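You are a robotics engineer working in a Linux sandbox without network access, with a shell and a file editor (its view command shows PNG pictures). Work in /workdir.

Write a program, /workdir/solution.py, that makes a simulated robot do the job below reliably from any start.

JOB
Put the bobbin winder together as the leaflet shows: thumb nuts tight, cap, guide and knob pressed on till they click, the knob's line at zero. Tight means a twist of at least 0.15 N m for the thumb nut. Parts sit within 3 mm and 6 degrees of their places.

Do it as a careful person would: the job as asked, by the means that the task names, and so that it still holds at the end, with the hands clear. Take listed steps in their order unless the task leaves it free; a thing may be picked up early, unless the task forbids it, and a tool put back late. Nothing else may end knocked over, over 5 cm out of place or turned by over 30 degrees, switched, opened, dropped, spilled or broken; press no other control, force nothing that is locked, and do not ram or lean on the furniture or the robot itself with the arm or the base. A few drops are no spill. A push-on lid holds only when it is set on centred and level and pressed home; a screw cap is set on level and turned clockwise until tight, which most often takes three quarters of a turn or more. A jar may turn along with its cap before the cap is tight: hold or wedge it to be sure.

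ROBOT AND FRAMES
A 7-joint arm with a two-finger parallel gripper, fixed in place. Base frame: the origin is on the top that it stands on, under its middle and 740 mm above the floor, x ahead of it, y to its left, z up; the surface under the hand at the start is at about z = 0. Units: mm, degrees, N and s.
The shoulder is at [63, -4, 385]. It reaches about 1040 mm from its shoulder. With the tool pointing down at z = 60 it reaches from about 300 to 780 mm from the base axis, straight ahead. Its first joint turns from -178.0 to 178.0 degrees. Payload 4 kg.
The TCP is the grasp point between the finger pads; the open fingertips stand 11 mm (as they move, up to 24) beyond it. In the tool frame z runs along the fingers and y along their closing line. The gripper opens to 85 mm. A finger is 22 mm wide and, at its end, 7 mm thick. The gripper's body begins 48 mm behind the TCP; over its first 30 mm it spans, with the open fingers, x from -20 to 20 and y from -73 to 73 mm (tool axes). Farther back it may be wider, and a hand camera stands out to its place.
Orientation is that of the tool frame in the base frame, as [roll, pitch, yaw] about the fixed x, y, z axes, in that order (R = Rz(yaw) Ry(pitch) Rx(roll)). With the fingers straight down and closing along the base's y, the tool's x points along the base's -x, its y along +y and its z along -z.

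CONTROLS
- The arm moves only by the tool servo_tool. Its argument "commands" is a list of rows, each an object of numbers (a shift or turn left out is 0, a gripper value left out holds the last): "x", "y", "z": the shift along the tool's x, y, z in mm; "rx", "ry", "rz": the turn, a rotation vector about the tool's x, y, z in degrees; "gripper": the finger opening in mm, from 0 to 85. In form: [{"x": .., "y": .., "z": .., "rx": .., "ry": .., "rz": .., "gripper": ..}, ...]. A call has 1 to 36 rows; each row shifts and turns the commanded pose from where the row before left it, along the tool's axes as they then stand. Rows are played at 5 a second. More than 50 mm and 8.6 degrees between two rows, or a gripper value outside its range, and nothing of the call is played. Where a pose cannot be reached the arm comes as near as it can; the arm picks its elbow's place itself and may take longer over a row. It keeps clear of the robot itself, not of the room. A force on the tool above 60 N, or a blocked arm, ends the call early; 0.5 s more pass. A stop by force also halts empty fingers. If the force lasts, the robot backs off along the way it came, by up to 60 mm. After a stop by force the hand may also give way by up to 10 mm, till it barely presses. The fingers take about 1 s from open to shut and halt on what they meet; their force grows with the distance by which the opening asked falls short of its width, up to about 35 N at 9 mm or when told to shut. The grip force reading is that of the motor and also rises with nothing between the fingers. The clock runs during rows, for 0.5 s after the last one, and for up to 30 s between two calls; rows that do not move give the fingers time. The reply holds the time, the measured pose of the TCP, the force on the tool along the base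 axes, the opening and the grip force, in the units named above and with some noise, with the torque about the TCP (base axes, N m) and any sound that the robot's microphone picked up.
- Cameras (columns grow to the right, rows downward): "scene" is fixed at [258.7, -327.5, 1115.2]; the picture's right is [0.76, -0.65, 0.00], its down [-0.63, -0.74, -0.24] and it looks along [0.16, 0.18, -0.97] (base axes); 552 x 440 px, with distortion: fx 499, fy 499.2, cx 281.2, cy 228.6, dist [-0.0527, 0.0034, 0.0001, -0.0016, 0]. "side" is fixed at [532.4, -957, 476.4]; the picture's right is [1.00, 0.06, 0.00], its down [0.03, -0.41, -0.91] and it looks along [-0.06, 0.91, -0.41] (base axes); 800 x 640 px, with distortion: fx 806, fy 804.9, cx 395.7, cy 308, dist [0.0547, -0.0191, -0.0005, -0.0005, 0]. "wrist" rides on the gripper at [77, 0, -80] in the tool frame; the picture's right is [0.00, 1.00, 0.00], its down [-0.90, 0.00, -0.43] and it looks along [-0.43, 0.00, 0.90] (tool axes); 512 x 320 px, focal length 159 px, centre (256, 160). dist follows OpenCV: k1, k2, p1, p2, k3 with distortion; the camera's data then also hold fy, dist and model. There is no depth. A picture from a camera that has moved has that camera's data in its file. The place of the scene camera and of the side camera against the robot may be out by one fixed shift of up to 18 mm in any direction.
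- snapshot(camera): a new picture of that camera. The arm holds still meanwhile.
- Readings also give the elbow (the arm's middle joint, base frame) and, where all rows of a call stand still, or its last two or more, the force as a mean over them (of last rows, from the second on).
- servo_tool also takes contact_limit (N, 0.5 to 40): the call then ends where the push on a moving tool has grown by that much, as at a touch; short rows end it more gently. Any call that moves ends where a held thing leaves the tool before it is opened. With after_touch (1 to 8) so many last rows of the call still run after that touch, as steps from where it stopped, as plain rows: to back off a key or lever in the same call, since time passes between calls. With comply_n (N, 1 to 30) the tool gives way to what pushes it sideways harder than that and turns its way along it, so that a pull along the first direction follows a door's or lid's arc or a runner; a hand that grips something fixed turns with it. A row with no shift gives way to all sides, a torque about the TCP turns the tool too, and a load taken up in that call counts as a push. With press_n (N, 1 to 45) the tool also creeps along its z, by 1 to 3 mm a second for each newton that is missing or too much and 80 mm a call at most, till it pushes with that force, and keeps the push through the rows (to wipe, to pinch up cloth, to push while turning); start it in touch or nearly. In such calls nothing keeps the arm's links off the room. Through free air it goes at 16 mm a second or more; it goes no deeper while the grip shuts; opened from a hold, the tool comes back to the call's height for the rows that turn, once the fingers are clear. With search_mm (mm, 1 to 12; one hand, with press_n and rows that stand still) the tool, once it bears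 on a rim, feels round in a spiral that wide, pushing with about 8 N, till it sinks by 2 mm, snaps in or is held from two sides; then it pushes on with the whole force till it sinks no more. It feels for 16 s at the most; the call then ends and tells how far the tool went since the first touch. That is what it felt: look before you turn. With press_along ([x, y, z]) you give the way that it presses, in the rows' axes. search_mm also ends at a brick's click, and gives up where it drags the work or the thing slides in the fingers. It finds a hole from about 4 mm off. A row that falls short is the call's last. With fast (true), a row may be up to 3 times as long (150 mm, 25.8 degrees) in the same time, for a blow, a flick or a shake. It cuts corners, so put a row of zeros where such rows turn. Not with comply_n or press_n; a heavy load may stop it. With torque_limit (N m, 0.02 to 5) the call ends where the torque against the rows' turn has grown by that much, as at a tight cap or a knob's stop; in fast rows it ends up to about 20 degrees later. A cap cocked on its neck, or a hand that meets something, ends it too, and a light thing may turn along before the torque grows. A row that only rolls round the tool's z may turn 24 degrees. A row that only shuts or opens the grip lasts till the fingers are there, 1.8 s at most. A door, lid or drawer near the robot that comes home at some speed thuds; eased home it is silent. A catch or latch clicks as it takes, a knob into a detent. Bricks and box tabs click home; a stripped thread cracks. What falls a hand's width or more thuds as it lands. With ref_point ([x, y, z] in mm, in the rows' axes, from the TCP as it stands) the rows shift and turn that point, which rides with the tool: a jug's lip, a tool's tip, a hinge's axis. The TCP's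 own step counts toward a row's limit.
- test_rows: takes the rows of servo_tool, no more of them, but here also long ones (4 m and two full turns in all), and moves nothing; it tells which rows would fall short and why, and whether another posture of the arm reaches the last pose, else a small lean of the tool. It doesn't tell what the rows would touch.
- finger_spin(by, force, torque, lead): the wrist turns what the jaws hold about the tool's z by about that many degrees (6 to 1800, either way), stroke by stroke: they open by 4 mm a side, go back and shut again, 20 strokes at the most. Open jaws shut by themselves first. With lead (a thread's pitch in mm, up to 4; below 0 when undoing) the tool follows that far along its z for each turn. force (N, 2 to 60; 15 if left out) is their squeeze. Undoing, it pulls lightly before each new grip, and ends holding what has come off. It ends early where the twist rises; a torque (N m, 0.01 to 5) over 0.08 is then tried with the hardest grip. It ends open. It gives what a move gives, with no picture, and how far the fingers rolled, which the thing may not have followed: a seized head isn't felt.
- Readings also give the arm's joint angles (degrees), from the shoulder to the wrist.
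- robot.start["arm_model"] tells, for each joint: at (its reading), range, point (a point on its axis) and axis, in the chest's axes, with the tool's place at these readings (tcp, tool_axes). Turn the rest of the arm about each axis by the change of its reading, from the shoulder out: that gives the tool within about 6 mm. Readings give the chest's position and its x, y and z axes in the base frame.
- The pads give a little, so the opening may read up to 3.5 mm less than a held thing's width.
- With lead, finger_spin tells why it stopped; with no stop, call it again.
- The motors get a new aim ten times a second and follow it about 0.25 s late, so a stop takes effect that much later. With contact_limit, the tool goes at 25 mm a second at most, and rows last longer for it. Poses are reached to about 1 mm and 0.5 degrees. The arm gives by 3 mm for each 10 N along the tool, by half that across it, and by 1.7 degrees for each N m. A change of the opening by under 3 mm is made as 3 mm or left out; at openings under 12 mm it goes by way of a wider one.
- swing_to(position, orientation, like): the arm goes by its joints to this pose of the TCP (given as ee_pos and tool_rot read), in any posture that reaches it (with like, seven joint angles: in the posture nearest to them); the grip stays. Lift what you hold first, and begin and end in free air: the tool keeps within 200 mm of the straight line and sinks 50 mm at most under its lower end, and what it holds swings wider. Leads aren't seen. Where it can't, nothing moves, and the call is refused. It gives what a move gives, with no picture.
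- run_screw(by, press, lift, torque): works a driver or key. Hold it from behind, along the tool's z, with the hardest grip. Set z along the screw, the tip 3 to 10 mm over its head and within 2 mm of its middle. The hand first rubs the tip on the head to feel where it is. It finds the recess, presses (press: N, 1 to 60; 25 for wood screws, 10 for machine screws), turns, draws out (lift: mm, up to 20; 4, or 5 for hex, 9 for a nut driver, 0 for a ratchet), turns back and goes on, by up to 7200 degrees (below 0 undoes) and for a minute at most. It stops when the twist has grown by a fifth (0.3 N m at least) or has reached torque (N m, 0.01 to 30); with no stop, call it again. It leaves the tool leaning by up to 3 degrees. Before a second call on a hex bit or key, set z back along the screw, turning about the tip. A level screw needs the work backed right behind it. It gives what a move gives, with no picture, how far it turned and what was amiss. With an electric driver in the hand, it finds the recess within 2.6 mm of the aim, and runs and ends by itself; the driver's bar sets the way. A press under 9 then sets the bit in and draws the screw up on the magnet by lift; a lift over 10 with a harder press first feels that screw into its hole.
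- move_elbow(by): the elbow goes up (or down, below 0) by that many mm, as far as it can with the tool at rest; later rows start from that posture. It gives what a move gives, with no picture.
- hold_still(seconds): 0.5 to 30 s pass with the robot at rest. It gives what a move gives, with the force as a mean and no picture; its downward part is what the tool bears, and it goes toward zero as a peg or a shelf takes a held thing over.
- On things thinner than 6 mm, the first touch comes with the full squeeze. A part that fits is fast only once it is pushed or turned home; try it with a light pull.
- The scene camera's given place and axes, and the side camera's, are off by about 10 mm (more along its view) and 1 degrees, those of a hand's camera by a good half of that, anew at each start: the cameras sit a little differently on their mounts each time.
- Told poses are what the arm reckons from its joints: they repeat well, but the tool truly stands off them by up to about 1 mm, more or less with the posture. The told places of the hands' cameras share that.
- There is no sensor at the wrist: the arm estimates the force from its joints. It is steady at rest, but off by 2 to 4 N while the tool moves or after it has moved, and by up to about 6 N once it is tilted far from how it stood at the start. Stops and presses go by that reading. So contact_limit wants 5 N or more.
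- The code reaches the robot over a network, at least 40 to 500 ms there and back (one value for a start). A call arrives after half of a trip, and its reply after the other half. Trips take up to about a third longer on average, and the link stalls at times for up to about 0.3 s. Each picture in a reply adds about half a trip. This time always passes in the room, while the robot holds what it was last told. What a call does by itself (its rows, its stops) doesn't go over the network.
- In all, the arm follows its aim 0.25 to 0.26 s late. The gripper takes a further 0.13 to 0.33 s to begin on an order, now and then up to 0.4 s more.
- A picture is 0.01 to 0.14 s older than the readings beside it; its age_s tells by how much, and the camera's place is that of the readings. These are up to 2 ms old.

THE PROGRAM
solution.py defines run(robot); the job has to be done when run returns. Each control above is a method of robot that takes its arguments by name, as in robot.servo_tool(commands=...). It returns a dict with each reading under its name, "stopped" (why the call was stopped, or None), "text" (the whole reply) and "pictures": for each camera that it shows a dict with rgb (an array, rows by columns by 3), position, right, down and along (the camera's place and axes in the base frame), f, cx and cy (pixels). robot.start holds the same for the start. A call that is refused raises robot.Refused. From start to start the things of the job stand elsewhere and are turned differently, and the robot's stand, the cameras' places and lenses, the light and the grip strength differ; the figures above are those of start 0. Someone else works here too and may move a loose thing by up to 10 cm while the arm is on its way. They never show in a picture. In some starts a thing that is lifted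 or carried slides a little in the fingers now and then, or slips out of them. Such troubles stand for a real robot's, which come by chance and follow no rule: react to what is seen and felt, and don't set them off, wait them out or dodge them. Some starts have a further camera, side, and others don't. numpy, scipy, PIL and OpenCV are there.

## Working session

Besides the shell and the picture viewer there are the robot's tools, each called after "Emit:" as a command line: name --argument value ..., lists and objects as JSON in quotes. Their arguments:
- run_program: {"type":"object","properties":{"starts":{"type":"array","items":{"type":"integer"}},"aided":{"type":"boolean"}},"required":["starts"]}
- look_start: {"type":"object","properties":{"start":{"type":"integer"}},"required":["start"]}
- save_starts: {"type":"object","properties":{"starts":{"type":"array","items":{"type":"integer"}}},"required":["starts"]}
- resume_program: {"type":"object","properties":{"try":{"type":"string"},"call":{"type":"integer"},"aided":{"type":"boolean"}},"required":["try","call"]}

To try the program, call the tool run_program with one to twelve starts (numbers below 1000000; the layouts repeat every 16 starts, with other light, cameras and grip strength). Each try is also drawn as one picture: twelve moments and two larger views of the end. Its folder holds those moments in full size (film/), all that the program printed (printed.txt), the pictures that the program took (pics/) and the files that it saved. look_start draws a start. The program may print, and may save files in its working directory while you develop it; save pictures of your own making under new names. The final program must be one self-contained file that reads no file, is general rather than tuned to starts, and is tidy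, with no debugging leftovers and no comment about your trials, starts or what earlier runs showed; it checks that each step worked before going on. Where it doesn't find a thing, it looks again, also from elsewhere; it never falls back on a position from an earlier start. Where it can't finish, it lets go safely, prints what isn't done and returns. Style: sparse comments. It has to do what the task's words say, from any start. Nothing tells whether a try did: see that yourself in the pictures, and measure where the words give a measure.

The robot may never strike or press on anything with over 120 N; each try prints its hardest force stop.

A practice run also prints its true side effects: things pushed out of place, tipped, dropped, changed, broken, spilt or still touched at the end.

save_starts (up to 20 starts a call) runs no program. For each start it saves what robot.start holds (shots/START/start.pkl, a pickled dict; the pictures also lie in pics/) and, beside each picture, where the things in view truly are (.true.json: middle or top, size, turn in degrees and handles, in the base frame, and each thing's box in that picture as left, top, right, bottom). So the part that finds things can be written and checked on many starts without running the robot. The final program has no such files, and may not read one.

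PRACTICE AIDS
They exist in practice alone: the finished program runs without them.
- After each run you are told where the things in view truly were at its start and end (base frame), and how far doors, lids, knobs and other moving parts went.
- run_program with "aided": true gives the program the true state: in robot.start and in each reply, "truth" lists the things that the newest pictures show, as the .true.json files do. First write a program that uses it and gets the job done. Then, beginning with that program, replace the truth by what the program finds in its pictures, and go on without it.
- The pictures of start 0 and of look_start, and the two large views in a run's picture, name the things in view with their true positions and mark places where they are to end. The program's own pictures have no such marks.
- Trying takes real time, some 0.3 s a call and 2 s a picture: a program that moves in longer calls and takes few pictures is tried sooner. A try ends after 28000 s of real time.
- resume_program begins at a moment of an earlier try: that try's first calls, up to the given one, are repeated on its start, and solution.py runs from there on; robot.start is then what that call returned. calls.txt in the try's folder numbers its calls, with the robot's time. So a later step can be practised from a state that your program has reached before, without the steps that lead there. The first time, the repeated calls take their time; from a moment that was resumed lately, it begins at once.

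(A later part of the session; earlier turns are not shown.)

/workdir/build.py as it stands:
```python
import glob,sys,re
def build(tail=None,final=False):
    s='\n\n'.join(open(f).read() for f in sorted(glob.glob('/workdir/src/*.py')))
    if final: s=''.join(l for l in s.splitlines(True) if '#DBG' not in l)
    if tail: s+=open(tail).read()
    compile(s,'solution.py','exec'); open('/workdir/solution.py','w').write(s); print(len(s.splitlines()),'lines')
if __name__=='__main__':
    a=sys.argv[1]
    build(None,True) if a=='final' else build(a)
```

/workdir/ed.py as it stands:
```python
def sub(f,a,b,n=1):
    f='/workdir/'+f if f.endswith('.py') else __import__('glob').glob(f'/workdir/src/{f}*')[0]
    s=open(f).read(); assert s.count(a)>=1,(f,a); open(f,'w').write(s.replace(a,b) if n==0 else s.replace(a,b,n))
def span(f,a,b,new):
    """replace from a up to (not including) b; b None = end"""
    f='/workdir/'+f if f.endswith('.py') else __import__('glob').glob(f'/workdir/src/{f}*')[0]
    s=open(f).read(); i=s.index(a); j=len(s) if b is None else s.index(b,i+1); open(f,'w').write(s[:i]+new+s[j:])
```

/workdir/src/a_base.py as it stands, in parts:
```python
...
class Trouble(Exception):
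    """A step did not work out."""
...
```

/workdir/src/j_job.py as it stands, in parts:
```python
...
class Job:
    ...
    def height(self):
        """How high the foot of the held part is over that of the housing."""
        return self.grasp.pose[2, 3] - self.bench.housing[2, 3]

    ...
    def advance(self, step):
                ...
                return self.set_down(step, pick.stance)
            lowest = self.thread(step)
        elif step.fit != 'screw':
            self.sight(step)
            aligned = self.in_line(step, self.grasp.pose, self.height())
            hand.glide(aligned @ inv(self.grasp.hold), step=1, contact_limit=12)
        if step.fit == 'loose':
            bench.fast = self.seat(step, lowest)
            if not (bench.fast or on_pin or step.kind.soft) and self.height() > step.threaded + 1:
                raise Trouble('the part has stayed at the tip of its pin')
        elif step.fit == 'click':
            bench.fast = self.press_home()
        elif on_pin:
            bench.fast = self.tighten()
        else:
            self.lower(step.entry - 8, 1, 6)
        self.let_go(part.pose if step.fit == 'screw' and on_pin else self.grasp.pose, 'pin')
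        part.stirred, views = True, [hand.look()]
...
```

```bash
cd /workdir && cat src/f_arm.py src/h_scout.py
```

```text
# ---------------------------------------------------------------- the arm

class Arm:
    """Kinematics from the robot's own model, for many postures at once."""

    def __init__(self, start):
        model = start['arm_model']
        chest = frame(start['chest position'], np.array(start['chest axes']).T)
        self.rest, self.limits = np.array(model['at'], float), np.array(model['range'], float)
        self.points = apply(chest, model['point'])
        axes = np.array(model['axis']) @ chest[:3, :3].T
        self.axes = axes / norm(axes, axis=1)[:, None]
        self.tool = chest @ frame(model['tcp'], Rotation.from_matrix(np.array(model['tool_axes']).T).as_matrix())
        self.skew = np.cross(np.eye(3), self.axes[:, None])
        self.foot = self.points[0] * [1, 1, 0]

    def forward(self, joints):
        """Tool poses, and the points and axes of the joints."""
        angles = np.radians(joints - self.rest)[..., None, None]
        turns = np.eye(3) + np.sin(angles) * self.skew + (1 - np.cos(angles)) * (self.skew @ self.skew)
        rotation, shift = np.tile(np.eye(3), (len(joints), 1, 1)), np.zeros((len(joints), 3))
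        points, axes = [], []
        for number, (point, axis) in enumerate(zip(self.points, self.axes)):
            points.append(rotation @ point + shift)
            axes.append(rotation @ axis)
            rotation = rotation @ turns[:, number]
            shift = points[-1] - rotation @ point
        poses = np.tile(np.eye(4), (len(joints), 1, 1))
        poses[:, :3, :3], poses[:, :3, 3] = rotation, shift
        return poses @ self.tool, np.stack(points, 1), np.stack(axes, 1)

    def solve(self, poses, seeds, rounds=25):
        """Joints that reach the poses with the seeds' upper-arm twist, and how far inside their range."""
        joints, free = np.array(seeds, float), [0, 1, 3, 4, 5, 6]
        todo = np.arange(len(joints))
        for _ in range(rounds):
            now, points, axes = self.forward(joints[todo])
            twist = Rotation.from_matrix(poses[todo, :3, :3] @ now[:, :3, :3].transpose(0, 2, 1)).as_rotvec()
            error = np.hstack([(poses[todo, :3, 3] - now[:, :3, 3]) / 300, twist])
            slope = np.concatenate([np.cross(axes, now[:, None, :3, 3] - points) / 300, axes], 2)[:, free]
            damped = slope @ slope.transpose(0, 2, 1) + 3e-4 * np.eye(6)
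            step = np.linalg.solve(damped, slope @ error[..., None])[..., 0]
            step *= np.minimum(1, 0.6 / (abs(step).max(1, keepdims=True) + 1e-9))
            joints[np.ix_(todo, free)] += np.degrees(step)
            todo = todo[abs(error).max(1) > 3e-3]
            if not len(todo):
                break
        joints = wrap(joints)
        spare = self.spare(joints).min(1)
        spare[todo] = -np.inf
        return joints, spare

    def spare(self, joints):
        return np.minimum(joints - self.limits[:, 0], self.limits[:, 1] - joints)

    def postures(self, poses):
        """For each pose its easiest posture and a cost, which is infinite out of reach."""
        poses, twists = np.array(poses), np.array([0, 30, -30, 60, -60])
        wrists = poses[:, :3, 3] - 310 * poses[:, :3, 2] - self.foot
        bearing = np.degrees(np.arctan2(wrists[:, 1], wrists[:, 0]))
        seeds = np.tile([0.0, 45, 0, 95, 0, 40, 0], (len(poses), len(twists), 1))
        seeds[..., 0], seeds[..., 2] = bearing[:, None] + 0.6 * twists, twists
        seeds, goals = seeds.reshape(-1, 7), np.repeat(poses, len(twists), 0)
        off = self.forward(seeds)[0][:, :3, :3].transpose(0, 2, 1) @ goals[:, :3, :3]
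        roll = np.degrees(np.arctan2(off[:, 1, 0] - off[:, 0, 1], off[:, 0, 0] + off[:, 1, 1]))
        seeds[:, 6] = roll * np.sign(self.axes[6] @ self.tool[:3, 2])
        joints, spare = self.solve(goals, seeds)
        flipped = wrap(joints * [1, 1, 1, 1, 1, -1, 1] + [0, 0, 0, 0, 180, 0, 180])
        joints = np.stack([joints, flipped], 1)
        room = self.spare(joints)
        cost = ((np.maximum(0, 1 - room / [25, 15, 25, 12, 35, 15, 40]) ** 2 * [3, 3, 3, 2, 3, 3, 3]).sum(-1)
                + np.maximum(0, 1 - abs(joints[..., 5]) / 25) + np.maximum(0, 1 - joints[..., 3] / 40) * 3
                + (abs(joints[..., 2]) / 70) ** 2 + (abs(joints[..., 4]) / 130) ** 2)
        usable = (room > [3, 3, 3, 1, 8, 3, 8]).all(-1) & np.isfinite(spare)[:, None] & (joints[..., 3] > 15)
        cost = np.where(usable, cost, np.inf).reshape(len(poses), -1)
        best, rows = cost.argmin(1), np.arange(len(poses))
        return joints.reshape(len(poses), -1, 7)[rows, best], cost[rows, best]

    def plain_routes(self, ends):
        """Ways between two postures, direct or lifted at either end; shortest first."""
        lifted = []
        for joints, tool in zip(ends, self.forward(ends)[0]):
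            out = (tool[:3, 3] - self.foot) * [1, 1, 0]
            inward = out * (420 / norm(out) - 1)
            poses = np.array([shifted(tool, rise * UP + pull * inward)
                              for rise, pull in ((70, 0), (150, 0), (150, 0.5), (250, 0.2), (250, 0.8), (380, 0.8))])
            found, spare = self.solve(poses, np.tile(joints, (len(poses), 1)))
            found = found[(spare > 2) & (abs(found - joints).max(1) < 100) & (poses[:, 2, 3] < 560)]
            lifted.append([[]] + [[q] for q in found] + [[joints - [0, lean, 0, 0, 0, 0, 0]] for lean in (15, 30)])
        routes = [[ends[0], *a, *b, ends[1]] for a in lifted[0] for b in lifted[1]]
        return sorted(routes, key=lambda route: abs(np.diff(route, axis=0))[:, :6].max(1).sum() + 10 * len(route))

    def sought_route(self, ends, is_free):
        """A way found by growing a tree of postures from either end, or None."""
        low = np.maximum(ends.min(0) - [35, 40, 25, 35, 40, 40, 50], self.limits[:, 0] + 6)
        high = np.minimum(ends.max(0) + [35, 5, 25, 10, 40, 40, 50], self.limits[:, 1] - 6)
        trees = [[ends[0]]], [[ends[1]]]
        for number in range(300):
            own, other = trees[number % 2], trees[1 - number % 2]
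            aim = CHANCE.uniform(low, high)
            branch = min(own, key=lambda branch: stride(branch[-1], aim))
            bud = branch[-1] + (aim - branch[-1]) * min(1, CHANCE.uniform(40, 300) / stride(branch[-1], aim))
            if is_free(branch[-1], bud):
                own.append(branch + [bud])
                facing = min(other, key=lambda branch: stride(branch[-1], bud))
                if is_free(bud, facing[-1]):
                    route = (own[-1] + facing[::-1])[::-1 if number % 2 else 1]
                    for i in reversed(range(1, len(route) - 1)):
                        if is_free(route[i - 1], route[i + 1]):
                            del route[i]
                    return route
        return None


def box_distances(points, boxes, most=45):
    """How far each box is from the nearest point, up to most; points are given as three rows."""
    low, high = boxes[:, ::2].astype(np.float32), boxes[:, 1::2].astype(np.float32)
    near = ((points > low.min(0)[:, None] - most) & (points < high.max(0)[:, None] + most)).all(0)
    squares = 0
    for row, a, b in zip(points[:, near], low.T[..., None], high.T[..., None]):
        squares = squares + (row - np.clip(row, a, b)) ** 2
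    return np.sqrt(squares.min(1, initial=most ** 2))


class Space:
    """What the hand and the arm have to keep clear of: things, a floor, and a fence round the bench."""
    MARGINS = np.array([1.5] * 4 + [4] * 4 + [6, 6, 8, 8, 8, 10])

    def __init__(self, arm, things, fence, floor=0.0):
        self.arm, self.floor = arm, floor
        self.normals, self.offsets = sides_of(fence)
        points = np.vstack([apply(pose, shape.skin()) for shape, pose in things])
        self.points = np.ascontiguousarray(points.T, np.float32)
        self.tall = points[(points[:, 2] > 90) & (norm((points - arm.foot)[:, :2], axis=1) > 60)][::2]

    def seen_from(self, pose):
        back = inv(pose).astype(np.float32)
        return back[:3, :3] @ self.points + back[:3, 3:]

    def rooms(self, tool, gap, load=None):
        """Distances to spare from the hand to the things, the floor and the fence.

        load is a held shape with its pose in the tool's frame.
        """
        boxes = hand_boxes(gap)
        # The very tips are meant to come close to whatever bears a part.
        boxes[:4, 5] -= [6, 6, 3, 3]
        ways = np.vstack([-UP, np.c_[self.normals, np.zeros(len(self.normals))]])
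        turned_ways = (ways @ tool[:3, :3])[:, None]
        extents = np.maximum(boxes[:, ::2] * turned_ways, boxes[:, 1::2] * turned_ways).sum(-1)
        planes = (np.r_[-self.floor, self.offsets - 10] - ways @ tool[:3, 3])[:, None] - extents
        distances = np.array([box_distances(self.seen_from(tool), boxes), planes[0], planes[1:].min(0)])
        rooms = (distances - np.where(distances > 0, self.MARGINS, 10)).min(1)
        if load is not None:
            shape, pose = load
            bounds = np.stack([shape.corners.min(0), shape.corners.max(0)], 1).reshape(1, 6)
            lowest = apply(tool @ pose, shape.corners)[:, 2].min()
            rooms[:2] = np.minimum(rooms[:2], [box_distances(self.seen_from(tool @ pose), bounds)[0] - 2, lowest - 2])
        return rooms

    def room(self, tool, gap):
        return self.rooms(tool, gap).min()

    def arm_room(self, tool, joint_points):
        chain = [*joint_points[[1, 3, 5]], apply(tool, [0, 0, -190])]
        room = np.inf
        for a, b, radius in zip(chain, chain[1:], (60, 60, 55)):
            share = np.clip((self.tall - a) @ (b - a) / ((b - a) @ (b - a)), 0, 1)
            nearest = norm(self.tall - a - share[:, None] * (b - a), axis=1).min()
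            room = min(room, min(nearest, b[2], (self.offsets - self.normals @ b[:2]).min()) - radius)
        return room

    def room_along(self, poses, gap, least=0.0):
        room, way = np.inf, [poses[0]]
        for pose in poses[1:]:
            way += between(way[-1], pose, 16, 8)
        for tool in sorted(way, key=lambda tool: tool[2, 3]):
            room = min(room, self.room(tool, gap))
            if room < least:
                break
        return room

    def clearances(self, joints, gap, load):
        """Yields the number of each posture with the rooms of hand and arm, the lowest tool first."""
        tools, points, _ = self.arm.forward(joints)
        for i in np.argsort(tools[:, 2, 3]):
            yield i, np.r_[self.rooms(tools[i], gap, load), self.arm_room(tools[i], points[i])]

    def routes(self, ends, gap, load, berths):
        """Yields free ways between two postures, with a wide berth first; it narrows toward the ends."""
        marks = np.array([[0, 0, 0, 1], [90, 0, -100, 1]]).T
        places, at_ends = self.arm.forward(ends)[0] @ marks, dict(self.clearances(ends, gap, load))
        tight = np.minimum([at_ends[0], at_ends[1]], 0)

        def is_free(*route):
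            joints = np.vstack([np.linspace(a, b, int(stride(a, b) / 8) + 2) for a, b in zip(route, route[1:])])
            gone = norm((self.arm.forward(joints)[0] @ marks)[:, None] - places, axis=2).max(-1, keepdims=True)
            least = np.minimum((tight + 0.25 * gone).min(1) - 3, berth)
            return all((rooms >= least[i]).all() for i, rooms in self.clearances(joints, gap, load))

        plain = self.arm.plain_routes(ends)
        for berth in berths:
            yield from (route for route in plain if is_free(*route))
            if berth < 20:
                yield from filter(None, (self.arm.sought_route(ends, is_free) for _ in range(2)))


def stride(a, b):
    """A measure of how far the arm sweeps between two postures."""
    return abs(b - a) @ [4, 4, 3, 3, 2, 2, 1]


def between(start, end, step, angle, least=1):
    """Poses on the straight way from start to end."""
    shift, twist = end[:3, 3] - start[:3, 3], turn_of(end[:3, :3] @ start[:3, :3].T)
    count = max(int(max(norm(shift) / step, norm(twist) / angle)) + 1, least)
    return [nudged(start, np.r_[shift, twist] * i / count) for i in range(1, count + 1)]


def rows_through(poses):
    steps = [inv(a) @ b for a, b in zip(poses, poses[1:])]
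    return [dict(zip(('x', 'y', 'z', 'rx', 'ry', 'rz'), map(float, np.r_[s[:3, 3], turn_of(s)]))) for s in steps]


class Hand:
    """The robot's controls, with its latest readings."""

    def __init__(self, robot):
        self.robot, self.arm = robot, Arm(robot.start)
        self.holding, self.clicked = None, False
        self.note(robot.start)
        picture = robot.start['pictures']['wrist']
        self.aim, self.camera, self.mount = self.tool, inv(self.tool) @ camera_pose(picture), np.eye(4)
        self.wood = wood_tint(tint_of(picture['rgb']))
        self.view = View(picture, self.camera, self.mount, self.tool, self.gap, self.wood)

    def note(self, reply):
        self.reply = reply
        self.tool = frame(reply['ee_pos'], Rotation.from_euler('xyz', reply['tool_rot'], degrees=True).as_matrix())
        self.joints, self.gap = np.array(reply['joint angles'], float), reply['finger_gap']
        self.clicked |= bool(re.search(r'heard:.*(snap|click)', reply['text']))

    def call(self, name, aim=None, **arguments):
        """Runs a control and returns why it stopped early, or None; aim is the pose that it asks for."""
        self.note(getattr(self.robot, name)(**arguments))
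        trace(self, name, arguments)  #DBG
        stopped = self.reply['stopped']
        # The arm lands with some scatter, which is not to be carried into the next rows.
        near = aim is not None and not stopped and apart(aim, self.tool)[0] < 1.5
        self.aim = between(aim, self.tool, np.inf, np.inf, 2)[0] if near else self.tool
        if self.holding and self.holding.has_gone(stopped):
            self.holding = None
            raise Lost('the part slipped out of the fingers')
        return stopped

    def wait(self, seconds=0.5):
        self.call('hold_still', self.aim, seconds=seconds)

    def look(self):
        self.wait()
        reply = self.robot.snapshot(camera='wrist')
        self.view = View(reply['pictures']['wrist'], self.camera, self.mount, self.tool, self.gap, self.wood)
        keep(self, reply)  #DBG
        return self.view

    def footprint(self):
        """Points round the ground that the arm now covers."""
        joints = self.arm.forward(self.joints[None])[1][0]
        return np.vstack([circle(85, 0, point)[:, :2] for point in joints[[1, 3, 5]]]
                         + [circle(40, 0, apply(self.tool, point))[:, :2]
                            for point in itertools.product((-50, 90), (-65, 65), (0,))])

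    def grip(self, opening):
        self.holding = None
        self.call('servo_tool', self.aim, commands=[{'gripper': float(opening)}])

    def calm_fingers(self):
        """Waits till the opening is steady; on felt the fingers chatter for a while."""
        gaps = [self.gap]
        while len(gaps) < 3 or np.ptp(gaps[-3:]) > 0.8 and len(gaps) < 15:
            self.wait()
            gaps.append(self.gap)

    def glide(self, *poses, step=25.0, **limits):
        """Moves on straight lines through the poses; returns why it stopped early, or None."""
        path = [self.aim]
        for pose in poses:
            path += between(path[-1], pose, step, 6)
        for first in range(0, len(path) - 1, 36):
            leg = path[first:first + 37]
            stopped = self.call('servo_tool', leg[-1], commands=rows_through(leg), **limits)
            if stopped:
                return stopped
        return None

    def press_down(self, force, seconds, **search):
        self.call('servo_tool', commands=[{}] * int(5 * seconds), press_n=force,
                  press_along=(-self.tool[2, :3]).tolist(), **search)

    def swing(self, joints, pose=None, splits=2):
        """Goes to a posture; a swing that is refused is tried in halves."""
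        maybe_drop(self, joints)  #DBG
        pose = self.arm.forward(joints[None])[0][0] if pose is None else pose
        angles = Rotation.from_matrix(pose[:3, :3]).as_euler('xyz', degrees=True)
        try:
            stopped = self.call('swing_to', pose, position=pose[:3, 3].tolist(), orientation=angles.tolist(),
                                like=joints.tolist())
        except self.robot.Refused:
            print('   refused', self.joints.round(), joints.round(), splits)  #DBG
            if not splits or abs(joints - self.joints).max() < 20:
                raise
            self.swing((self.joints + joints) / 2, None, splits - 1)
            return self.swing(joints, pose, splits - 1)
        if stopped:
            raise Trouble(f'the arm was stopped on its way: {stopped}')

    def travel(self, pose, joints, space, load=None, berths=(28, 14, 4)):
        """Swings to the pose by a free route."""
        for refusals in range(3):
            routes = space.routes(np.array([self.joints, joints]), self.gap, load, berths)
            route = next(itertools.islice(routes, refusals, None), None)
            if route is None:
                break
            try:
                for stop in route[1:]:
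                    legs = int(abs(stop - self.joints)[:6].max() / 60) + 1
                    for leg in np.linspace(self.joints, stop, legs + 1)[1:]:
                        self.swing(leg, pose if np.allclose(leg, joints) else None)
                return
            except self.robot.Refused:
                continue
        raise NoWay('no free way there')
# ---------------------------------------------------------------- looking round

class Scout:
    """Moves the camera about to fill in the bench."""

    def __init__(self, hand, bench):
        self.hand, self.bench = hand, bench
        self.home = hand.footprint()
        self.rounds, self.dead_ends, self.mirages = 0, [], collections.deque(maxlen=6)

    def space(self, without=None, floor=0.0):
        bench = self.bench
        things = bench.things(without)
        # A part that is lost may have fallen on to its pin.
        if bench.surveyed and not bench.candidates():
            things.append((bench.steps[0].kind.shape, bench.housing @ bench.steps[0].seat))
        return Space(self.hand.arm, things, hull(np.vstack([bench.outline, self.home])), floor)

    def visit(self, pose, joints, space):
        """A view from this pose, or None if there is no free way to it."""
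        points = self.hand.arm.forward(joints[None])[1][0]
        if min(space.room(pose, self.hand.gap), space.arm_room(pose, points)) < 12:
            return None
        try:
            self.hand.travel(pose, joints, space, berths=(28, 14))
        except NoWay:
            return None
        return self.hand.look()

    def stations(self, height, spacing):
        """Reachable poses that turn the camera to the ground; they differ from round to round."""
        poses, phase = [], 0.37 * self.rounds % 1
        self.rounds += 1
        for radius in np.arange(130 + phase * spacing, 850, spacing):
            for bearing in np.arange(phase, 2 * np.pi * radius / spacing) * np.degrees(spacing / radius):
                position = self.hand.arm.foot + turn([0, 0, bearing]) @ [radius, 0, height]
                poses += [frame(position, pointing_down(bearing + yaw, tilt))
                          for yaw, tilt in ((0, 28), (0, 45), (80, 22), (-80, 22), (0, -10))]
        joints, costs = self.hand.arm.postures(poses)
        return [(pose, q) for pose, q, cost in zip(poses, joints, costs) if cost < 3]

    def sweep(self, floor, margin, least):
        """Yields views from above the floor, till the bench and a margin round it have been seen."""
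        cells = level_grid(1500, 40) + self.hand.arm.foot
        unseen, stations = np.ones(len(cells), bool), self.stations(floor + 45, 0.3 * floor + 70)
        for _ in range(20):
            space, fixtures = self.space(floor=floor), self.bench.fixtures()
            wanted = np.nonzero(unseen & (inside(self.bench.outline, cells) > -margin))[0]

            def covered(view, screens):
                near = wanted[norm((cells[wanted] - view.eye)[:, :2], axis=1) < 1.2 * view.eye[2]]
                return near[view.shows(cells[near], screens, 12)]

            def worth(station, screens):
                count = len(covered(self.hand.view.moved(station[0]), screens))
                return count / (1 + abs(station[1] - self.hand.joints).max() / 200) * (count >= least)

            ranked = sorted((s for s in stations if space.room(s[0], self.hand.gap) > 12), key=lambda s: -worth(s, ()))
            scored = [(worth(station, fixtures), station) for station in ranked[:40]]
            views = (self.visit(*station, space) for score, station in sorted(scored, key=lambda s: -s[0]) if score)
            view = next(filter(None, views), None)
            if view is None:
                return
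            unseen[covered(view, fixtures)] = False
            yield view

    def views_of(self, point, distance, floor, count, tilts=(5, 22, 42), slant=0.0):
        """Views of a point from well spread sides and tilts; slant favours those that look most from the side."""
        poses, fixtures = [], self.bench.fixtures()
        for yaw, tilt in itertools.product(range(0, 360, 20), tilts):
            pose = frame(rotation=pointing_down(yaw, tilt))
            pose = shifted(pose, point - apply(self.hand.view.moved(pose).pose, [0, -0.1 * distance, distance]))
            if self.hand.view.moved(pose).shows(point[None], fixtures, shrink=4)[0]:
                poses.append(pose)
        postures = self.hand.arm.postures(poses) if poses else ([], [])
        options = [(pose, q) for pose, q, cost in zip(poses, *postures) if cost < 4]
        space, views = self.space(floor=floor), []

        def novelty(option):
            turns = [norm(turn_of(inv(view.tool) @ option[0])) for view in views]
            return min(turns + [62]) - 0.12 * abs(option[1] - self.hand.joints).max() - slant * option[0][2, 0]

        while options and len(views) < count:
            options.sort(key=novelty)
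            views += filter(None, [self.visit(*options.pop(), space)])
        if not views and max(tilts) < 45:
            return self.views_of(point, distance + 70, floor, count, (45, 60, 75), slant)
        return views or [self.hand.look()]

    def close_views(self, part, count):
        """Views that tell how high a part is and which way up."""
        return self.views_of(part.centre, 150 + part.kind.shape.radius, 15, count, (-28, -12, 5, 22, 38), 45)

    def survey(self):
        """Finds the fixtures from on high, then the camera's place on the hand, then the loose parts."""
        hand, bench = self.hand, self.bench
        views = [hand.view]
        bench.widen(views)
        hand.glide(shifted(hand.tool, max(0, 350 - hand.tool[2, 3]) * UP))
        for _ in range(3):
            for view in self.sweep(300, 120, 25):
                views.append(view)
                bench.widen([view])
            if bench.find_fixtures(views):
                break
        else:
            raise Trouble('the housing, the leaflet or the rack was not found')
        for distance in (210, 260, 310):
            close = self.views_of(apply(bench.housing, DECK * UP), distance, 120, 7)
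            found = calibrate(close, bench.housing, hand.mount)
            if found:
                break
        else:
            raise Trouble('the housing could not be measured')
        hand.mount, bench.housing = found
        for view in views:
            view.pose = view.told @ hand.mount
        bench.outline = None
        bench.widen(views + close)
        bench.refit_fixtures(views + close)
        low = list(self.sweep(110, -10, 4))
        bench.refit_fixtures(low + close)
        bench.scan(low + close)

    def search(self, near=None):
        """Looks for the parts that are missing, first where one was lost."""
        bench = self.bench
        looks = [self.search_bench, self.search_housing, self.search_rack]
        if near is not None:
            tops = (self.search_housing, HOUSING, bench.housing), (self.search_rack, RACK, bench.rack)
            first = [look for look, shape, pose in tops if inside(hull(apply(pose, shape.corners)[:, :2]), near) > -80]
            looks.sort(key=lambda look: look not in first)
            looks.insert(0, lambda: bench.scan(self.views_of(near, 265, 105, 2)))
        for look in looks:
            if bench.missing():
                look()

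    def search_bench(self):
        for view in itertools.chain(self.sweep(110, 0, 4), self.sweep(180, 0, 4)):
            self.bench.scan([view])
            if not self.bench.missing():
                return

    def comb(self, views, spots):
        """Seeks the missing parts on a fixture's top, where they do not stand out by their colour."""
        bench = self.bench
        for kind in bench.missing():
            fits = sorted((seek(views, kind, spot, 25, bench.things()) for spot in spots), key=lambda fit: -fit[0])
            hints = (Part({kind: fit}) for fit in fits if fit[0] > 0.28)
            fresh = (part for part in hints if all(norm(part.centre - place) > 10 for place in self.mirages))
            for part in itertools.islice(fresh, 2):
                print('   hint', kind.name, round(part.score, 2), part.centre.round())  #DBG
                self.mirages.append(part.centre)
                bench.parts.append(part)
                bench.settle(part, self.close_views(part, 3), 0.45)
                if part in bench.parts:
                    self.mirages.clear()
                    break

    def search_housing(self):
        bench, step = self.bench, self.bench.steps[0]
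        views = self.views_of(apply(bench.housing, DECK * UP), 230, 130, 4)
        bench.track_housing(views)
        bench.scan(views)
        if step.kind in bench.missing():
            part = Part({step.kind: (0, bench.housing @ step.seat)}, 'pin')
            part.options[step.kind] = bench.on_pin(part, self.close_views(part, 2))
            bench.parts += [part] * bool(part.score > 0.45)
        spots = [(x, y, DECK) for x in np.linspace(-108, 108, 7) for y in (-52, -17, 17, 52)] + [(100, 22, BLOCK)]
        self.comb(views, apply(bench.housing, spots))

    def search_rack(self):
        bench = self.bench
        views = self.views_of(apply(bench.rack, [115, 0, RACK_TOP]), 250, 105, 3)
        bench.scan(views)
        for part in bench.rack_parts():
            if part.kind in bench.missing() and all(norm(part.centre - other.centre) > 15 for other in bench.parts):
                part.stirred, part.misses = True, 2
                bench.parts.append(part)
                bench.review(part, views)
        self.comb(views, apply(bench.rack, [(x, y, RACK_TOP) for x in np.linspace(20, 236, 7) for y in (-15, 15)]))
```

```bash
cd /workdir && sed -n 26,56p runs/046_start153/log.txt | cut -c1-220; ls runs/046_start153 | head -50; cat resume.txt; cat dv.sh; cat tail_dev.py
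```

```text
   track 20 0 0.81 [-0.3  0.1  0.5] 0.04
   on pin 0.8 [ 0.1  0.5 -1.7] | 0.82 [-0.   0.4 -0.5] 18.0 True 
   tick [ 0.1  0.5 -1.7] 0.1
   tick [ 0.1  0.5 -1.7] 0.1
washer t 304.1 rack [372. 180.  25.] lean 0.0 tilt -10.0 cost 0.2 
   track 6 0 0.62 [-0.8 -0.6  0.4] 0.17
   review {'washer': 0.69} [372.6 180.3  25.3]
   near 0.85 [-0.1 -0.6  0. ] 24.0 
   measure 0.84 [-0.4  0.3 -0.3  0.1] | 0.85 [-0.1  0.2 -0.6  1.3]  
   measure 0.8 [-1.5  0.2 -1.1 -0.1] | 0.82 [-0.5  0.2 -2.6  0. ]  
   track 20 0 0.81 [0.1 0.  0.4] -0.05
   measure 0.82 [-1.5  0.2 -1.1 -0.1] | 0.81 [-0.4  0.1 -2.5  0.1]  
   track 20 0 0.79 [ 0.  -0.   0.1] -0.02
   enter 0.0  -5.8 off [-0.1  0.2] F [-1.8, 2.3, 0.7]
   measure 0.27 [ 0.5 -0.   0.4  0. ] | 0.71 [-0.7  0.1 -4.2 -2.2] SLID 
   down 100.6 want 69.7 [ 1.   1.6 36.6] 0.71
   track 20 0 0.83 [-0.4 -0.1  0. ] 0.04
   on pin 0.02 [-0.1 -0.1  1.1] | 0.04 [0.1 0.1 2.4] 37.0 False 
   on pin 0.04 [0.2 0.1 1.6] | 0.06 [-0.4  0.4 25.6] 47.0 False 
washer t 391.5 rack [288. 265.  25.] lean 0.0 tilt -10.0 cost 0.2 
   track 6 0 0.62 [0.7 0.5 0.3] -0.14
   review {'washer': 0.7} [289.1 266.1  25.3]
   near 0.75 [-0.  -0.1  0.2] 24.1 
   measure 0.75 [-0.3  0.2 -0.2  0.1] | 0.91 [-0.1  0.1 -0.5  2.8]  
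   measure 0.67 [-0.   0.2 -0.   0.1] | 0.9 [-0.1  0.2 -0.3  2.9]  
   track 20 0 0.81 [ 0.3 -0.2  0.1] 0.01
   measure 0.65 [-0.   0.1 -0.   0.1] | 0.88 [-0.1  0.2 -0.3  2.4]  
   track 20 0 0.8 [ 0.1 -0.1  0.4] -0.06
   enter 0.0  -6.9 off [ 0.1 -0.2] F [-1.5, 0.8, 0.7]
   measure 0.75 [-0.   0.1  0.   0.1] | 0.8 [-0.   0.2 -0.   1.1]  
   down 68.6 want 68.6 [-0.  -0.   4.6] 0.75
calls.txt
film
film.png
log.txt
pics
printed.txt
solution.py
state_00245.7.pkl
state_00304.1.pkl
state_00373.5.pkl
state_00391.5.pkl
state_00448.5.pkl
state_00502.7.pkl
state_00559.5.pkl
state_00795.4.pkl
state_00879.4.pkl
state_00904.0.pkl
state_00953.2.pkl
state_01006.4.pkl
state_01027.3.pkl
state_01234.2.pkl
state_01288.1.pkl
state_01374.2.pkl
state_01430.1.pkl
state_01482.3.pkl
state_01554.0.pkl
state_01574.2.pkl
state_01794.1.pkl
state_01875.9.pkl
state_01958.0.pkl
state_02050.0.pkl
state_02073.3.pkl
state_02127.9.pkl
state_02145.4.pkl
state_02196.7.pkl
state_02268.5.pkl
state_02337.4.pkl
state_02384.5.pkl
state_02474.3.pkl
trace.txt
views.pkl
042_start151
#!/bin/bash
# dv.sh 'python settings' : dev build with overrides
cd /workdir; python build.py tail_dev.py; echo "$1" >> solution.py


import pickle,os,glob,time,traceback
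np.set_printoptions(precision=2,suppress=True,linewidth=200)
AIM_ERROR=0.0; RESUME_T=None
DROP_P=0.0; DROP_KINDS=None; SKIP=True; DICE=np.random.default_rng(); DROPPED=set()
def maybe_drop(hand,joints):
    if not hand.holding or not JOB: return
    n=len(STEPS)-len(JOB[0].bench.steps); kind=STEPS[n].kind
    if n in DROPPED or DROP_KINDS and kind.name not in DROP_KINDS or DICE.random()>DROP_P: return
    DROPPED.add(n); q=hand.joints+(joints-hand.joints)*DICE.uniform(0.02,0.8); hand.swing(q)
    way=hand.arm.forward(joints[None])[0][0][:3,3]-hand.tool[:3,3]; way=way/norm(way)*min(12,norm(way)/5)
    rows=rows_through([shifted(hand.tool,way*i) for i in range(5)]); rows[0]['gripper']=float(min(85,hand.gap+8))
    print('   DROP',kind.name,'from',hand.holding.pose[:3,3].round()); hand.holding=None
    hand.call('servo_tool',commands=rows); raise Lost('dropped on purpose')
LOG=[]; JOB=[]; CALLS=open('trace.txt','w')
def trace(hand,name,a):
    r=hand.reply; extra={k:v for k,v in a.items() if k not in('commands','position','orientation','like')}
    head=[l for l in r['text'].splitlines() if not l.startswith(('time:','ee_pos','tool_rot','contact_force','moment','finger_gap','gripper_force','joint angles','elbow','chest','joints allow','mean force','stopped'))]
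    print(r['time'],name,len(a.get('commands',[])),extra,r['ee_pos'],'F',r['contact_force'],'M',r['moment'],'gap',r['finger_gap'],r['gripper_force'],str(r['stopped'])[:90],head,np.round(hand.joints).astype(int).tolist() if name=='swing_to' else '',file=CALLS,flush=True)
NAMES=dict(base='tension base',washer='felt washer',disc='tension disc',spring='tension spring',nut='thumb nut',collar='drive collar',bobbin='empty bobbin',lever='stop lever',pad='felt pad',holder='cone holder',cone='quilting thread cone',mast='square mast',bar='eyelet bar',cap='cap',guide='guide',knob='knob')
def truth_of(job,kind,pose):
    th=LOG[-1]['truth'] or []
    if isinstance(th,dict): th=th.get('things',[])
    c=apply(pose,kind.shape.middle); L=[t for t in th if NAMES[kind.name] in t['name'] and 'centre' in t and norm(np.subtract(t['centre'],c))<30]
    if not L: return ''
    t=min(L,key=lambda t:norm(np.subtract(t['centre'],c)))
    return f"T{(job.hand.tool[:3,:3].T@np.subtract(t['centre'],c)).round(1)} tilt {t['tilt']}/{lean_of(pose):.0f}"
def keep(hand,reply):
    j=JOB[0]; picture=reply['pictures']['wrist']
    LOG.append(dict(truth=reply.get('truth'),taken=None if j.grasp is None else j.grasp.taken,picture=picture,tool=hand.tool,gap=hand.gap,time=hand.reply['time'],step=len(STEPS)-len(j.bench.steps),hold=None if j.grasp is None else j.grasp.hold))
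def state_of(job):
    b=job.bench
    return dict(start=job.start0,time=job.hand.reply['time'],mount=job.hand.mount,camera=job.hand.camera,joints=job.hand.joints,tool=job.hand.tool,wood=job.hand.wood,home=job.scout.home,outline=b.outline,housing=b.housing,leaflet=b.leaflet,rack=b.rack,
      parts=[({k.name:v for k,v in p.options.items()},p.on,p.kind.name,b.fast) for p in b.parts],mounted=[(k.name,p) for k,p in b.mounted],done=len(STEPS)-len(b.steps))
def checkpoint(job):
    job.hand.wait(); s=state_of(job); pickle.dump(s,open(f"state_{s['time']:07.1f}.pkl",'wb'))
def restore(robot):
    t=RESUME_T or robot.start['time']; folder=open('/workdir/resume.txt').read().strip()
    f=min(glob.glob(f'/workdir/runs/{folder}/state_*.pkl'),key=lambda f:abs(float(f[-11:-4])-t)); s=pickle.load(open(f,'rb')); print('resume',f,t)
    class R: start=s['start']
    job=Job(R); h,b=job.hand,job.bench; h.robot=robot; h.note(robot.start); h.aim=h.tool; h.mount=s['mount']; h.view.pose=h.view.told@h.mount; job.start0=s['start']
    fill(job,s); return job
def fill(job,s):
    b=job.bench; b.outline,b.housing,b.leaflet,b.rack=s['outline'],s['housing'],s['leaflet'],s['rack']
    for o,r,n,fast in s['parts']:
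        p=Part({KINDS[k]:v for k,v in o.items()},r); p.kind=KINDS[n]; b.fast=b.fast or fast; b.parts.append(p)
    b.mounted=[(KINDS[k],p) for k,p in s['mounted']]; b.steps=STEPS[s['done']:]; b.surveyed=True
def run(robot):
    if robot.start['time']>0: job=restore(robot)
    else: job=Job(robot); job.start0=dict(robot.start)
    JOB.append(job); keep(job.hand,job.start0)
    import builtins; out=open('log.txt','w'); quiet=builtins.print
    def both(*a,**k):
        if 'file' in k: return quiet(*a,**k)
        quiet(*a,file=out,flush=True)
        if not str(a[0]).startswith('   ') and (not LOUD or 0): pass
    LOUD=False; globals()['print']=both
    while job.bench.steps:
        try: job.assemble()
        except Trouble as e:
            s=job.bench.steps[0]; print('END',e); quiet('END',s.kind.name,e)
            if not SKIP or not job.bench.surveyed: break
            job.retire(); n=len(STEPS)-len(job.bench.steps)
            b=job.bench
            while b.steps and np.allclose(b.steps[0].seat[:2,3],s.seat[:2,3]):
                p=b.share_out()[0]; b.steps.pop(0)
                if p: b.parts.remove(p); b.mounted.append((p.kind,inv(b.housing)@p.pose))
        except Exception: print(traceback.format_exc()); quiet(traceback.format_exc()[-600:]); break
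    job.retire()
    quiet('left',len(job.bench.steps),'cpu',round(time.process_time()))
    pickle.dump((LOG,state_of(job)),open('views.pkl','wb'))
DRAG_P=0.0; DRAGGED=set()
_reach=Job.reach_for
def reach_for(self,step):
    n=len(self.bench.steps); c=self.bench.candidates()
    if c and c[0].on=='nothing' and n in {len(STEPS)-d for d in DROPPED} and n not in DRAGGED and DICE.random()<DRAG_P:
        DRAGGED.add(n); part=c[0]; self.bench.settle(part,self.scout.close_views(part,3))
        if part in self.bench.parts: print('   DRAGTEST',part.kind.name,part.centre.round(),lean_of(part.pose).round()); self.draw_out(part)
    return _reach(self,step)
Job.reach_for=reach_for
```

```bash
cd /workdir && python - <<'E'
from ed import *
sub('j',"self.height() > step.threaded + 1:\n                raise Trouble('the part has stayed","self.height() > step.entry - 5.5:\n                raise Trouble('the part has stayed")
E
echo 046_start153 > resume.txt; grep -n " 30[0-9]\.[0-9]" runs/046_start153/calls.txt | head; grep -n " 3[5-7][0-9]\.[0-9]" runs/046_start153/calls.txt | head -30; awk '$1>345 && $1<375' runs/046_start153/trace.txt | cut -c1-230
```

```text
123:123 301.4 s hold_still
124:124 301.9 s snapshot
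125:125 304.1 s hold_still
126:126 305.6 s servo_tool
127:127 308.7 s swing_to
149:149 361.8 s servo_tool
150:150 363.4 s servo_tool
151:151 364.9 s hold_still
152:152 365.5 s snapshot
153:153 367.4 s servo_tool
154:154 369.4 s servo_tool
155:155 371.0 s hold_still
156:156 371.4 s snapshot
157:157 373.5 s hold_still
158:158 375.8 s swing_to
159:159 377.3 s hold_still
160:160 377.8 s snapshot
361.8 servo_tool 5 {'press_n': 10, 'press_along': [0.17708474031958327, 0.0034354837918147176, 0.9841896119127967], 'search_mm': 2} [398.2, -71.0, 117.3] F [-3.7, -2.0, 9.6] M [-0.12, -0.21, -0.21] gap 24.2 38.8 None ['the tool we
363.4 servo_tool 29 {'contact_limit': 6} [399.0, -69.8, 117.6] F [-1.2, 1.4, 1.9] M [-0.07, -0.25, -0.17] gap 24.2 38.9 stopped in row 3: the force on the tool changed by as much as was asked; the commanded pos [] 
364.9 hold_still 0 {'seconds': 0.5} [399.0, -69.9, 117.6] F [-1.1, 1.6, 1.4] M [-0.08, -0.29, -0.17] gap 24.2 39.2 None [] 
367.4 servo_tool 1 {} [399.0, -70.0, 117.5] F [-1.3, 1.3, 0.6] M [-0.08, -0.28, -0.17] gap 35.5 0.1 None [] 
369.4 servo_tool 5 {} [411.5, -73.4, 192.2] F [-1.3, 1.7, 0.3] M [-0.3, -0.18, -0.27] gap 35.5 0.2 None [] 
371.0 hold_still 0 {'seconds': 0.5} [411.2, -73.1, 191.3] F [-1.2, 1.7, -0.1] M [-0.31, -0.15, -0.22] gap 35.5 0.1 None [] 
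373.5 hold_still 0 {'seconds': 0.5} [411.2, -73.1, 191.4] F [-1.1, 1.7, -0.1] M [-0.32, -0.15, -0.22] gap 35.5 0.1 None [] 
```

```bash
cd /workdir && awk '$1>325 && $1<365' runs/046_start153/trace.txt | cut -c1-420; ./dv.sh 'STEPS_CUT=3
_done=Bench.tick_off
def tick_off(self):
    r=_done(self)
    if r and len(STEPS)-len(self.steps)>=STEPS_CUT: self.steps=[]
    return r
Bench.tick_off=tick_off'
```

```text
326.1 hold_still 0 {'seconds': 0.5} [387.0, 188.0, 129.7] F [-0.9, 0.5, -0.6] M [0.07, -0.29, -0.24] gap 24.2 38.7 None [] 
328.8 swing_to 0 {} [387.0, 188.3, 199.5] F [-0.7, 0.7, 0.2] M [-0.16, -0.28, -0.14] gap 24.2 38.4 None [] [28, 32, -2, 106, 1, 51, -1]
331.9 swing_to 0 {} [397.3, -70.0, 150.5] F [-0.5, 2.7, 0.1] M [-0.34, -0.02, -0.17] gap 24.2 39.4 None [] [-12, 35, 0, 115, -1, 40, -1]
333.3 hold_still 0 {'seconds': 0.5} [397.3, -70.0, 150.5] F [-0.5, 2.6, 0.0] M [-0.32, -0.02, -0.16] gap 24.2 38.9 None [] 
336.1 servo_tool 4 {'contact_limit': 8} [398.7, -70.8, 132.3] F [-1.2, 0.1, 0.8] M [-0.02, -0.26, -0.12] gap 24.2 38.5 None [] 
337.6 hold_still 0 {'seconds': 0.5} [398.9, -70.9, 132.6] F [-1.3, 0.6, 1.1] M [-0.12, -0.26, -0.08] gap 24.2 39.0 None [] 
340.1 servo_tool 3 {'contact_limit': 8} [399.0, -71.0, 127.4] F [-1.7, 0.3, 1.4] M [-0.1, -0.45, -0.01] gap 24.2 38.6 None [] 
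342.6 servo_tool 7 {'contact_limit': 6} [398.6, -70.5, 118.1] F [-1.8, 2.3, 0.7] M [-0.35, -0.3, -0.05] gap 24.2 38.4 None [] 
344.2 servo_tool 7 {'contact_limit': 10} [398.8, -70.8, 117.6] F [-1.3, 1.5, 0.7] M [-0.18, -0.32, -0.04] gap 24.2 38.9 stopped in row 3: the force on the tool changed by as much as was asked; the commanded pos [] 
361.8 servo_tool 5 {'press_n': 10, 'press_along': [0.17708474031958327, 0.0034354837918147176, 0.9841896119127967], 'search_mm': 2} [398.2, -71.0, 117.3] F [-3.7, -2.0, 9.6] M [-0.12, -0.21, -0.21] gap 24.2 38.8 None ['the tool went since the first touch: [-0.5, -0.2, 0.0]'] 
363.4 servo_tool 29 {'contact_limit': 6} [399.0, -69.8, 117.6] F [-1.2, 1.4, 1.9] M [-0.07, -0.25, -0.17] gap 24.2 38.9 stopped in row 3: the force on the tool changed by as much as was asked; the commanded pos [] 
364.9 hold_still 0 {'seconds': 0.5} [399.0, -69.9, 117.6] F [-1.1, 1.6, 1.4] M [-0.08, -0.29, -0.17] gap 24.2 39.2 None [] 
2534 lines
```

Emit:
resume_program --try "046_start153" --call 125

```text
start 153: the program ran to its end; ended at 440 s after 75 calls; force stops 0; side effects: none; picture: runs/047_start153/film.png
truly, at the start (base frame, mm): winder housing middle [414.0, -39.0, 58.0], turned -45.0 degrees; tension base middle [513.0, 45.0, 5.0], turned 130.0 degrees; felt washer middle [289.0, 266.0, 26.0], turned -46.0 degrees; tension disc middle [247.0, 309.0, 26.0], turned -46.0 degrees; tension disc middle [331.0, 223.0, 26.0], turned -46.0 degrees; felt washer middle [373.0, 180.0, 26.0], turned -46.0 degrees; tension spring middle [224.0, -106.0, 8.0], turned 36.0 degrees; stop lever middle [308.0, -172.0, 5.0], turned 160.0 degrees; drive collar middle [603.0, -50.0, 5.0], turned 133.0 degrees; empty bobbin middle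 [499.0, -198.0, 6.0], turned -128.0 degrees; felt pad middle [397.0, 302.0, 5.0], turned 148.0 degrees; cone holder middle [286.0, 114.0, 21.0], turned -157.0 degrees; quilting thread cone middle [173.0, 255.0, 50.0], turned -21.0 degrees; square mast middle [213.0, 345.0, 89.0], turned -46.0 degrees; eyelet bar middle [769.0, -310.0, 14.0], turned 66.0 degrees; thumb nut middle [201.0, -47.0, 7.0], turned -170.0 degrees
truly, at the end (base frame, mm): winder housing middle [414.0, -39.0, 58.0], turned -45.0 degrees; tension base middle [395.0, -70.0, 59.0], turned 116.0 degrees; felt washer middle [289.0, 266.0, 26.0], turned -46.0 degrees; tension disc middle [247.0, 309.0, 26.0], turned -46.0 degrees; tension disc middle [394.0, -69.0, 69.0], turned -106.0 degrees; felt washer middle [395.0, -70.0, 66.0], turned -94.0 degrees; tension spring middle [224.0, -106.0, 8.0], turned 36.0 degrees; stop lever middle [308.0, -172.0, 5.0], turned 160.0 degrees; drive collar middle [603.0, -50.0, 5.0], turned 133.0 degrees; empty bobbin middle [499.0, -198.0, 6.0], turned -128.0 degrees; felt pad middle [397.0, 302.0, 5.0], turned 148.0 degrees; cone holder middle [286.0, 114.0, 21.0], turned -157.0 degrees; quilting thread cone middle [173.0, 255.0, 50.0], turned -21.0 degrees; square mast middle [213.0, 345.0, 89.0], turned -46.0 degrees; eyelet bar middle [769.0, -310.0, 14.0], turned 66.0 degrees; thumb nut middle [201.0, -47.0, 7.0], turned -170.0 degrees
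resume /workdir/runs/046_start153/state_00304.1.pkl 304.1
left 0 cpu 6
```

```bash
cd /workdir && cut -c1-200 runs/047_start153/log.txt; cat show.py | head -30
```

```text
washer t 305.6 rack [372. 180.  25.] lean 0.0 tilt -10.0 cost 0.2 
   track 6 0 0.64 [-0.4 -0.7  0.5] 0.14
   review {'washer': 0.68} [372.8 180.1  25.3]
   near 0.84 [-0.1 -0.3  0.1] 24.1 
   measure 0.75 [-0.3  0.3 -0.2  0.1] | 0.85 [-0.1  0.2 -0.3  1.8]  
   measure 0.92 [-1.2  0.3 -0.9 -0. ] | 0.91 [-0.4  0.3 -2.   0.6]  
   track 20 0 0.79 [ 0.  -0.1  0.3] -0.01
   measure 0.92 [-1.1  0.3 -0.8 -0. ] | 0.91 [-0.4  0.3 -1.9  0.5]  
   track 20 0 0.79 [0.1 0.1 0.4] -0.03
   enter 0.0  -4.8 off [-0.1  0.1] F [-0.9, 2.0, 4.0]
   measure 0.52 [-1.2 -0.1 -0.9 -0. ] | 0.8 [-0.5  0.2 -2.7 -2.7]  
   down 69.3 want 69.7 [-3.6 -1.5  5.3] 0.52
   track 20 0 0.84 [-0.2  0.1  0.2] 0.05
   on pin 0.54 [-0.2  0.3  0.5] | 0.74 [-0.3  0.2  1.5] 28.0 False 
   on pin 0.6 [0.5 0.2 0.6] | 0.68 [0.8 0.2 1.1] 7.0 False 
   tick [0.5 0.2 0.6] 0.5
disc t 380.1 rack [330. 222.  25.] lean 0.0 tilt -10.0 cost 0.2 
   track 6 0 0.55 [-0.2  0.3  0.4] -0.01
   track 6 16 0.55 [-0.4  0.4  0.3] 0.0
   track 6 120 0.36 [-0.4 12.   0.1] -0.0
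   review {'disc': 0.77} [330.9 222.7  25.5]
   near 0.72 [-0.5 -0.1 -0.2] 23.9 
   measure 0.86 [0.4 0.1 0.3 0.1] | 0.89 [0.1 0.1 0.6 0.1]  
   measure 0.72 [0.3 0.2 0.3 0.1] | 0.8 [0.1 0.2 0.5 1. ]  
   track 20 0 0.81 [ 0.4 -0.1  0.3] -0.04
   measure 0.7 [0.5 0.2 0.3 0.1] | 0.8 [0.1 0.2 0.4 2.2]  
   track 20 0 0.8 [-0.1 -0.1  0.4] -0.04
   enter 0.0  -6.1 off [-0.2  0.1] F [-0.7, 1.0, 0.8]
   measure 0.85 [ 0.6  0.1  0.4 -0. ] | 0.85 [ 0.2  0.1  1.  -0.7]  
   down 71.0 want 71.7 [0.3 0.3 4. ] 0.85
   track 20 0 0.83 [-0.4  0.1  0.3] 0.04
   on pin 0.85 [ 0.1  0.4 -1.4] | 0.71 [ 0.4  0.1 -1.1] 45.0 True 
   tick [ 0.1  0.4 -1.4] 0.0
   tick [ 0.1  0.4 -1.4] 0.0
"""python show.py RUN t0 t1 [scale] [cols] [crop]: montage of wrist pictures of a run between two times"""
import sys,pickle,glob,numpy as np,cv2
run=glob.glob(f'/workdir/runs/{sys.argv[1]}')[0]; LOG,state=pickle.load(open(run+'/views.pkl','rb'))
t0,t1=float(sys.argv[2]),float(sys.argv[3]); sc=float(sys.argv[4]) if len(sys.argv)>4 else 1; cols=int(sys.argv[5]) if len(sys.argv)>5 else 3
crop=int(sys.argv[6]) if len(sys.argv)>6 else 0
ims=[]
for e in LOG:
    if t0<=e['time']<=t1:
        im=np.asarray(e['picture']['rgb'])[...,2::-1].copy()
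        if crop: im=im[max(0,195-crop):195+crop,256-crop:256+crop]
        im=cv2.resize(im,None,fx=sc,fy=sc,interpolation=cv2.INTER_CUBIC)
        cv2.putText(im,f"{e['time']:.0f} g{e['gap']:.0f}",(3,14),0,.5,(0,255,255),1); ims.append(im)
while len(ims)%cols: ims.append(ims[0]*0)
cv2.imwrite('/workdir/v/show.png',np.vstack([np.hstack(ims[i:i+cols]) for i in range(0,len(ims),cols)])); print(len(ims))
```

```bash
cd /workdir && ./dv.sh 'STEPS_CUT=2
_done=Bench.tick_off
def tick_off(self):
    r=_done(self)
    if r and len(STEPS)-len(self.steps)>=STEPS_CUT: self.steps=[]
    return r
Bench.tick_off=tick_off
_seat=Job.seat; ONCE=[]
def seat(self,step,lowest):
    if not ONCE:
        ONCE.append(1); self.lower(step.entry-4,1,6); return False
    return _seat(self,step,lowest)
Job.seat=seat'
```

```text
2534 lines
```

Emit:
resume_program --try "046_start153" --call 125

```text
start 153: the program ran to its end; ended at 476 s after 86 calls; force stops 0; side effects: none; picture: runs/048_start153/film.png
truly, at the start (base frame, mm): winder housing middle [414.0, -39.0, 58.0], turned -45.0 degrees; tension base middle [513.0, 45.0, 5.0], turned 130.0 degrees; felt washer middle [289.0, 266.0, 26.0], turned -46.0 degrees; tension disc middle [247.0, 309.0, 26.0], turned -46.0 degrees; tension disc middle [331.0, 223.0, 26.0], turned -46.0 degrees; felt washer middle [373.0, 180.0, 26.0], turned -46.0 degrees; tension spring middle [224.0, -106.0, 8.0], turned 36.0 degrees; stop lever middle [308.0, -172.0, 5.0], turned 160.0 degrees; drive collar middle [603.0, -50.0, 5.0], turned 133.0 degrees; empty bobbin middle [499.0, -198.0, 6.0], turned -128.0 degrees; felt pad middle [397.0, 302.0, 5.0], turned 148.0 degrees; cone holder middle [286.0, 114.0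, 21.0], turned -157.0 degrees; quilting thread cone middle [173.0, 255.0, 50.0], turned -21.0 degrees; square mast middle [213.0, 345.0, 89.0], turned -46.0 degrees; eyelet bar middle [769.0, -310.0, 14.0], turned 66.0 degrees; thumb nut middle [201.0, -47.0, 7.0], turned -170.0 degrees
truly, at the end (base frame, mm): winder housing middle [414.0, -39.0, 58.0], turned -45.0 degrees; tension base middle [395.0, -70.0, 59.0], turned 116.0 degrees; felt washer middle [289.0, 266.0, 26.0], turned -46.0 degrees; tension disc middle [247.0, 309.0, 26.0], turned -46.0 degrees; tension disc middle [331.0, 223.0, 26.0], turned -46.0 degrees; felt washer middle [394.0, -70.0, 66.0], turned 0.0 degrees; tension spring middle [224.0, -106.0, 8.0], turned 36.0 degrees; stop lever middle [308.0, -172.0, 5.0], turned 160.0 degrees; drive collar middle [603.0, -50.0, 5.0], turned 133.0 degrees; empty bobbin middle [499.0, -198.0, 6.0], turned -128.0 degrees; felt pad middle [397.0, 302.0, 5.0], turned 148.0 degrees; cone holder middle [286.0, 114.0, 21.0], turned -157.0 degrees; quilting thread cone middle [173.0, 255.0, 50.0], turned -21.0 degrees; square mast middle [213.0, 345.0, 89.0], turned -46.0 degrees; eyelet bar middle [769.0, -310.0, 14.0], turned 66.0 degrees; thumb nut middle [201.0, -47.0, 7.0], turned -170.0 degrees
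resume /workdir/runs/046_start153/state_00304.1.pkl 304.1
left 0 cpu 5
```

```bash
cd /workdir && cut -c1-200 runs/048_start153/log.txt
```

```text
washer t 305.6 rack [372. 180.  25.] lean 0.0 tilt -10.0 cost 0.2 
   track 6 0 0.63 [-0.5 -0.6  0.6] 0.13
   review {'washer': 0.67} [372.5 179.8  25.2]
   near 0.83 [-0.1 -0.2  0. ] 23.9 
   measure 0.8 [-0.2  0.3 -0.2  0.1] | 0.88 [-0.1  0.2 -0.3  1.7]  
   measure 0.66 [0.  0.3 0.  0.1] | 0.9 [-0.   0.3 -0.2  2.7]  
   track 20 0 0.8 [-0.1  0.1  0.3] -0.01
   measure 0.67 [0.1 0.2 0.1 0.1] | 0.91 [-0.   0.1 -0.1  2.6]  
   track 20 0 0.8 [-0.  -0.2  0.3] -0.02
   enter 0.0  -6.2 off [ 0.6 -0.7] F [-1.4, 1.8, 1.3]
   TROUBLE 345.6 the part has stayed at the tip of its pin
   measure 0.79 [-0.2  0.1 -0.1  0.1] | 0.93 [-0.1  0.1 -0.3  2.4]  
   settled 0.85 (array([330., 450.,   2.]), np.float64(0.0))  3
washer t 393.4 nothing [330. 450.   2.] lean 0.0 tilt 35.0 cost 0.6 
   review {'washer': 0.87} [330.  450.6   1.5]
   near 0.75 [0.1 0.1 0.2] 0.3 
   measure 0.96 [-0.1  0.1 -0.   0. ] | 0.96 [-0.1  0.1 -0.   0. ]  
   measure 0.75 [ 0.  0.  0. -0.] | 0.76 [ 0.   0.   0.  -0.4]  
   track 20 0 0.85 [ 0.3 -0.1  0.1] 0.09
   measure 0.87 [-0.1  0.1 -0.   0. ] | 0.87 [-0.1  0.1 -0.1  0. ]  
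   track 20 0 0.87 [0.  0.1 0.1] 0.0
   enter 0.0  -6.2 off [0.4 0.1] F [-1.4, 0.7, -0.6]
   measure 0.83 [ 0.3 -0.   0.3  0. ] | 0.79 [0.1 0.1 0.1 7.4]  
   down 65.0 want 64.9 [-0.3  0.1  1. ] 0.83
   track 20 0 0.84 [-0.3 -0.2  0.4] -0.07
   on pin 0.84 [0.3 0.3 0.2] | 0.51 [ 1.  -0.5 20. ] 36.0 True 
   tick [0.3 0.3 0.2] 0.2
   tick [0.3 0.3 0.2] 0.2
```

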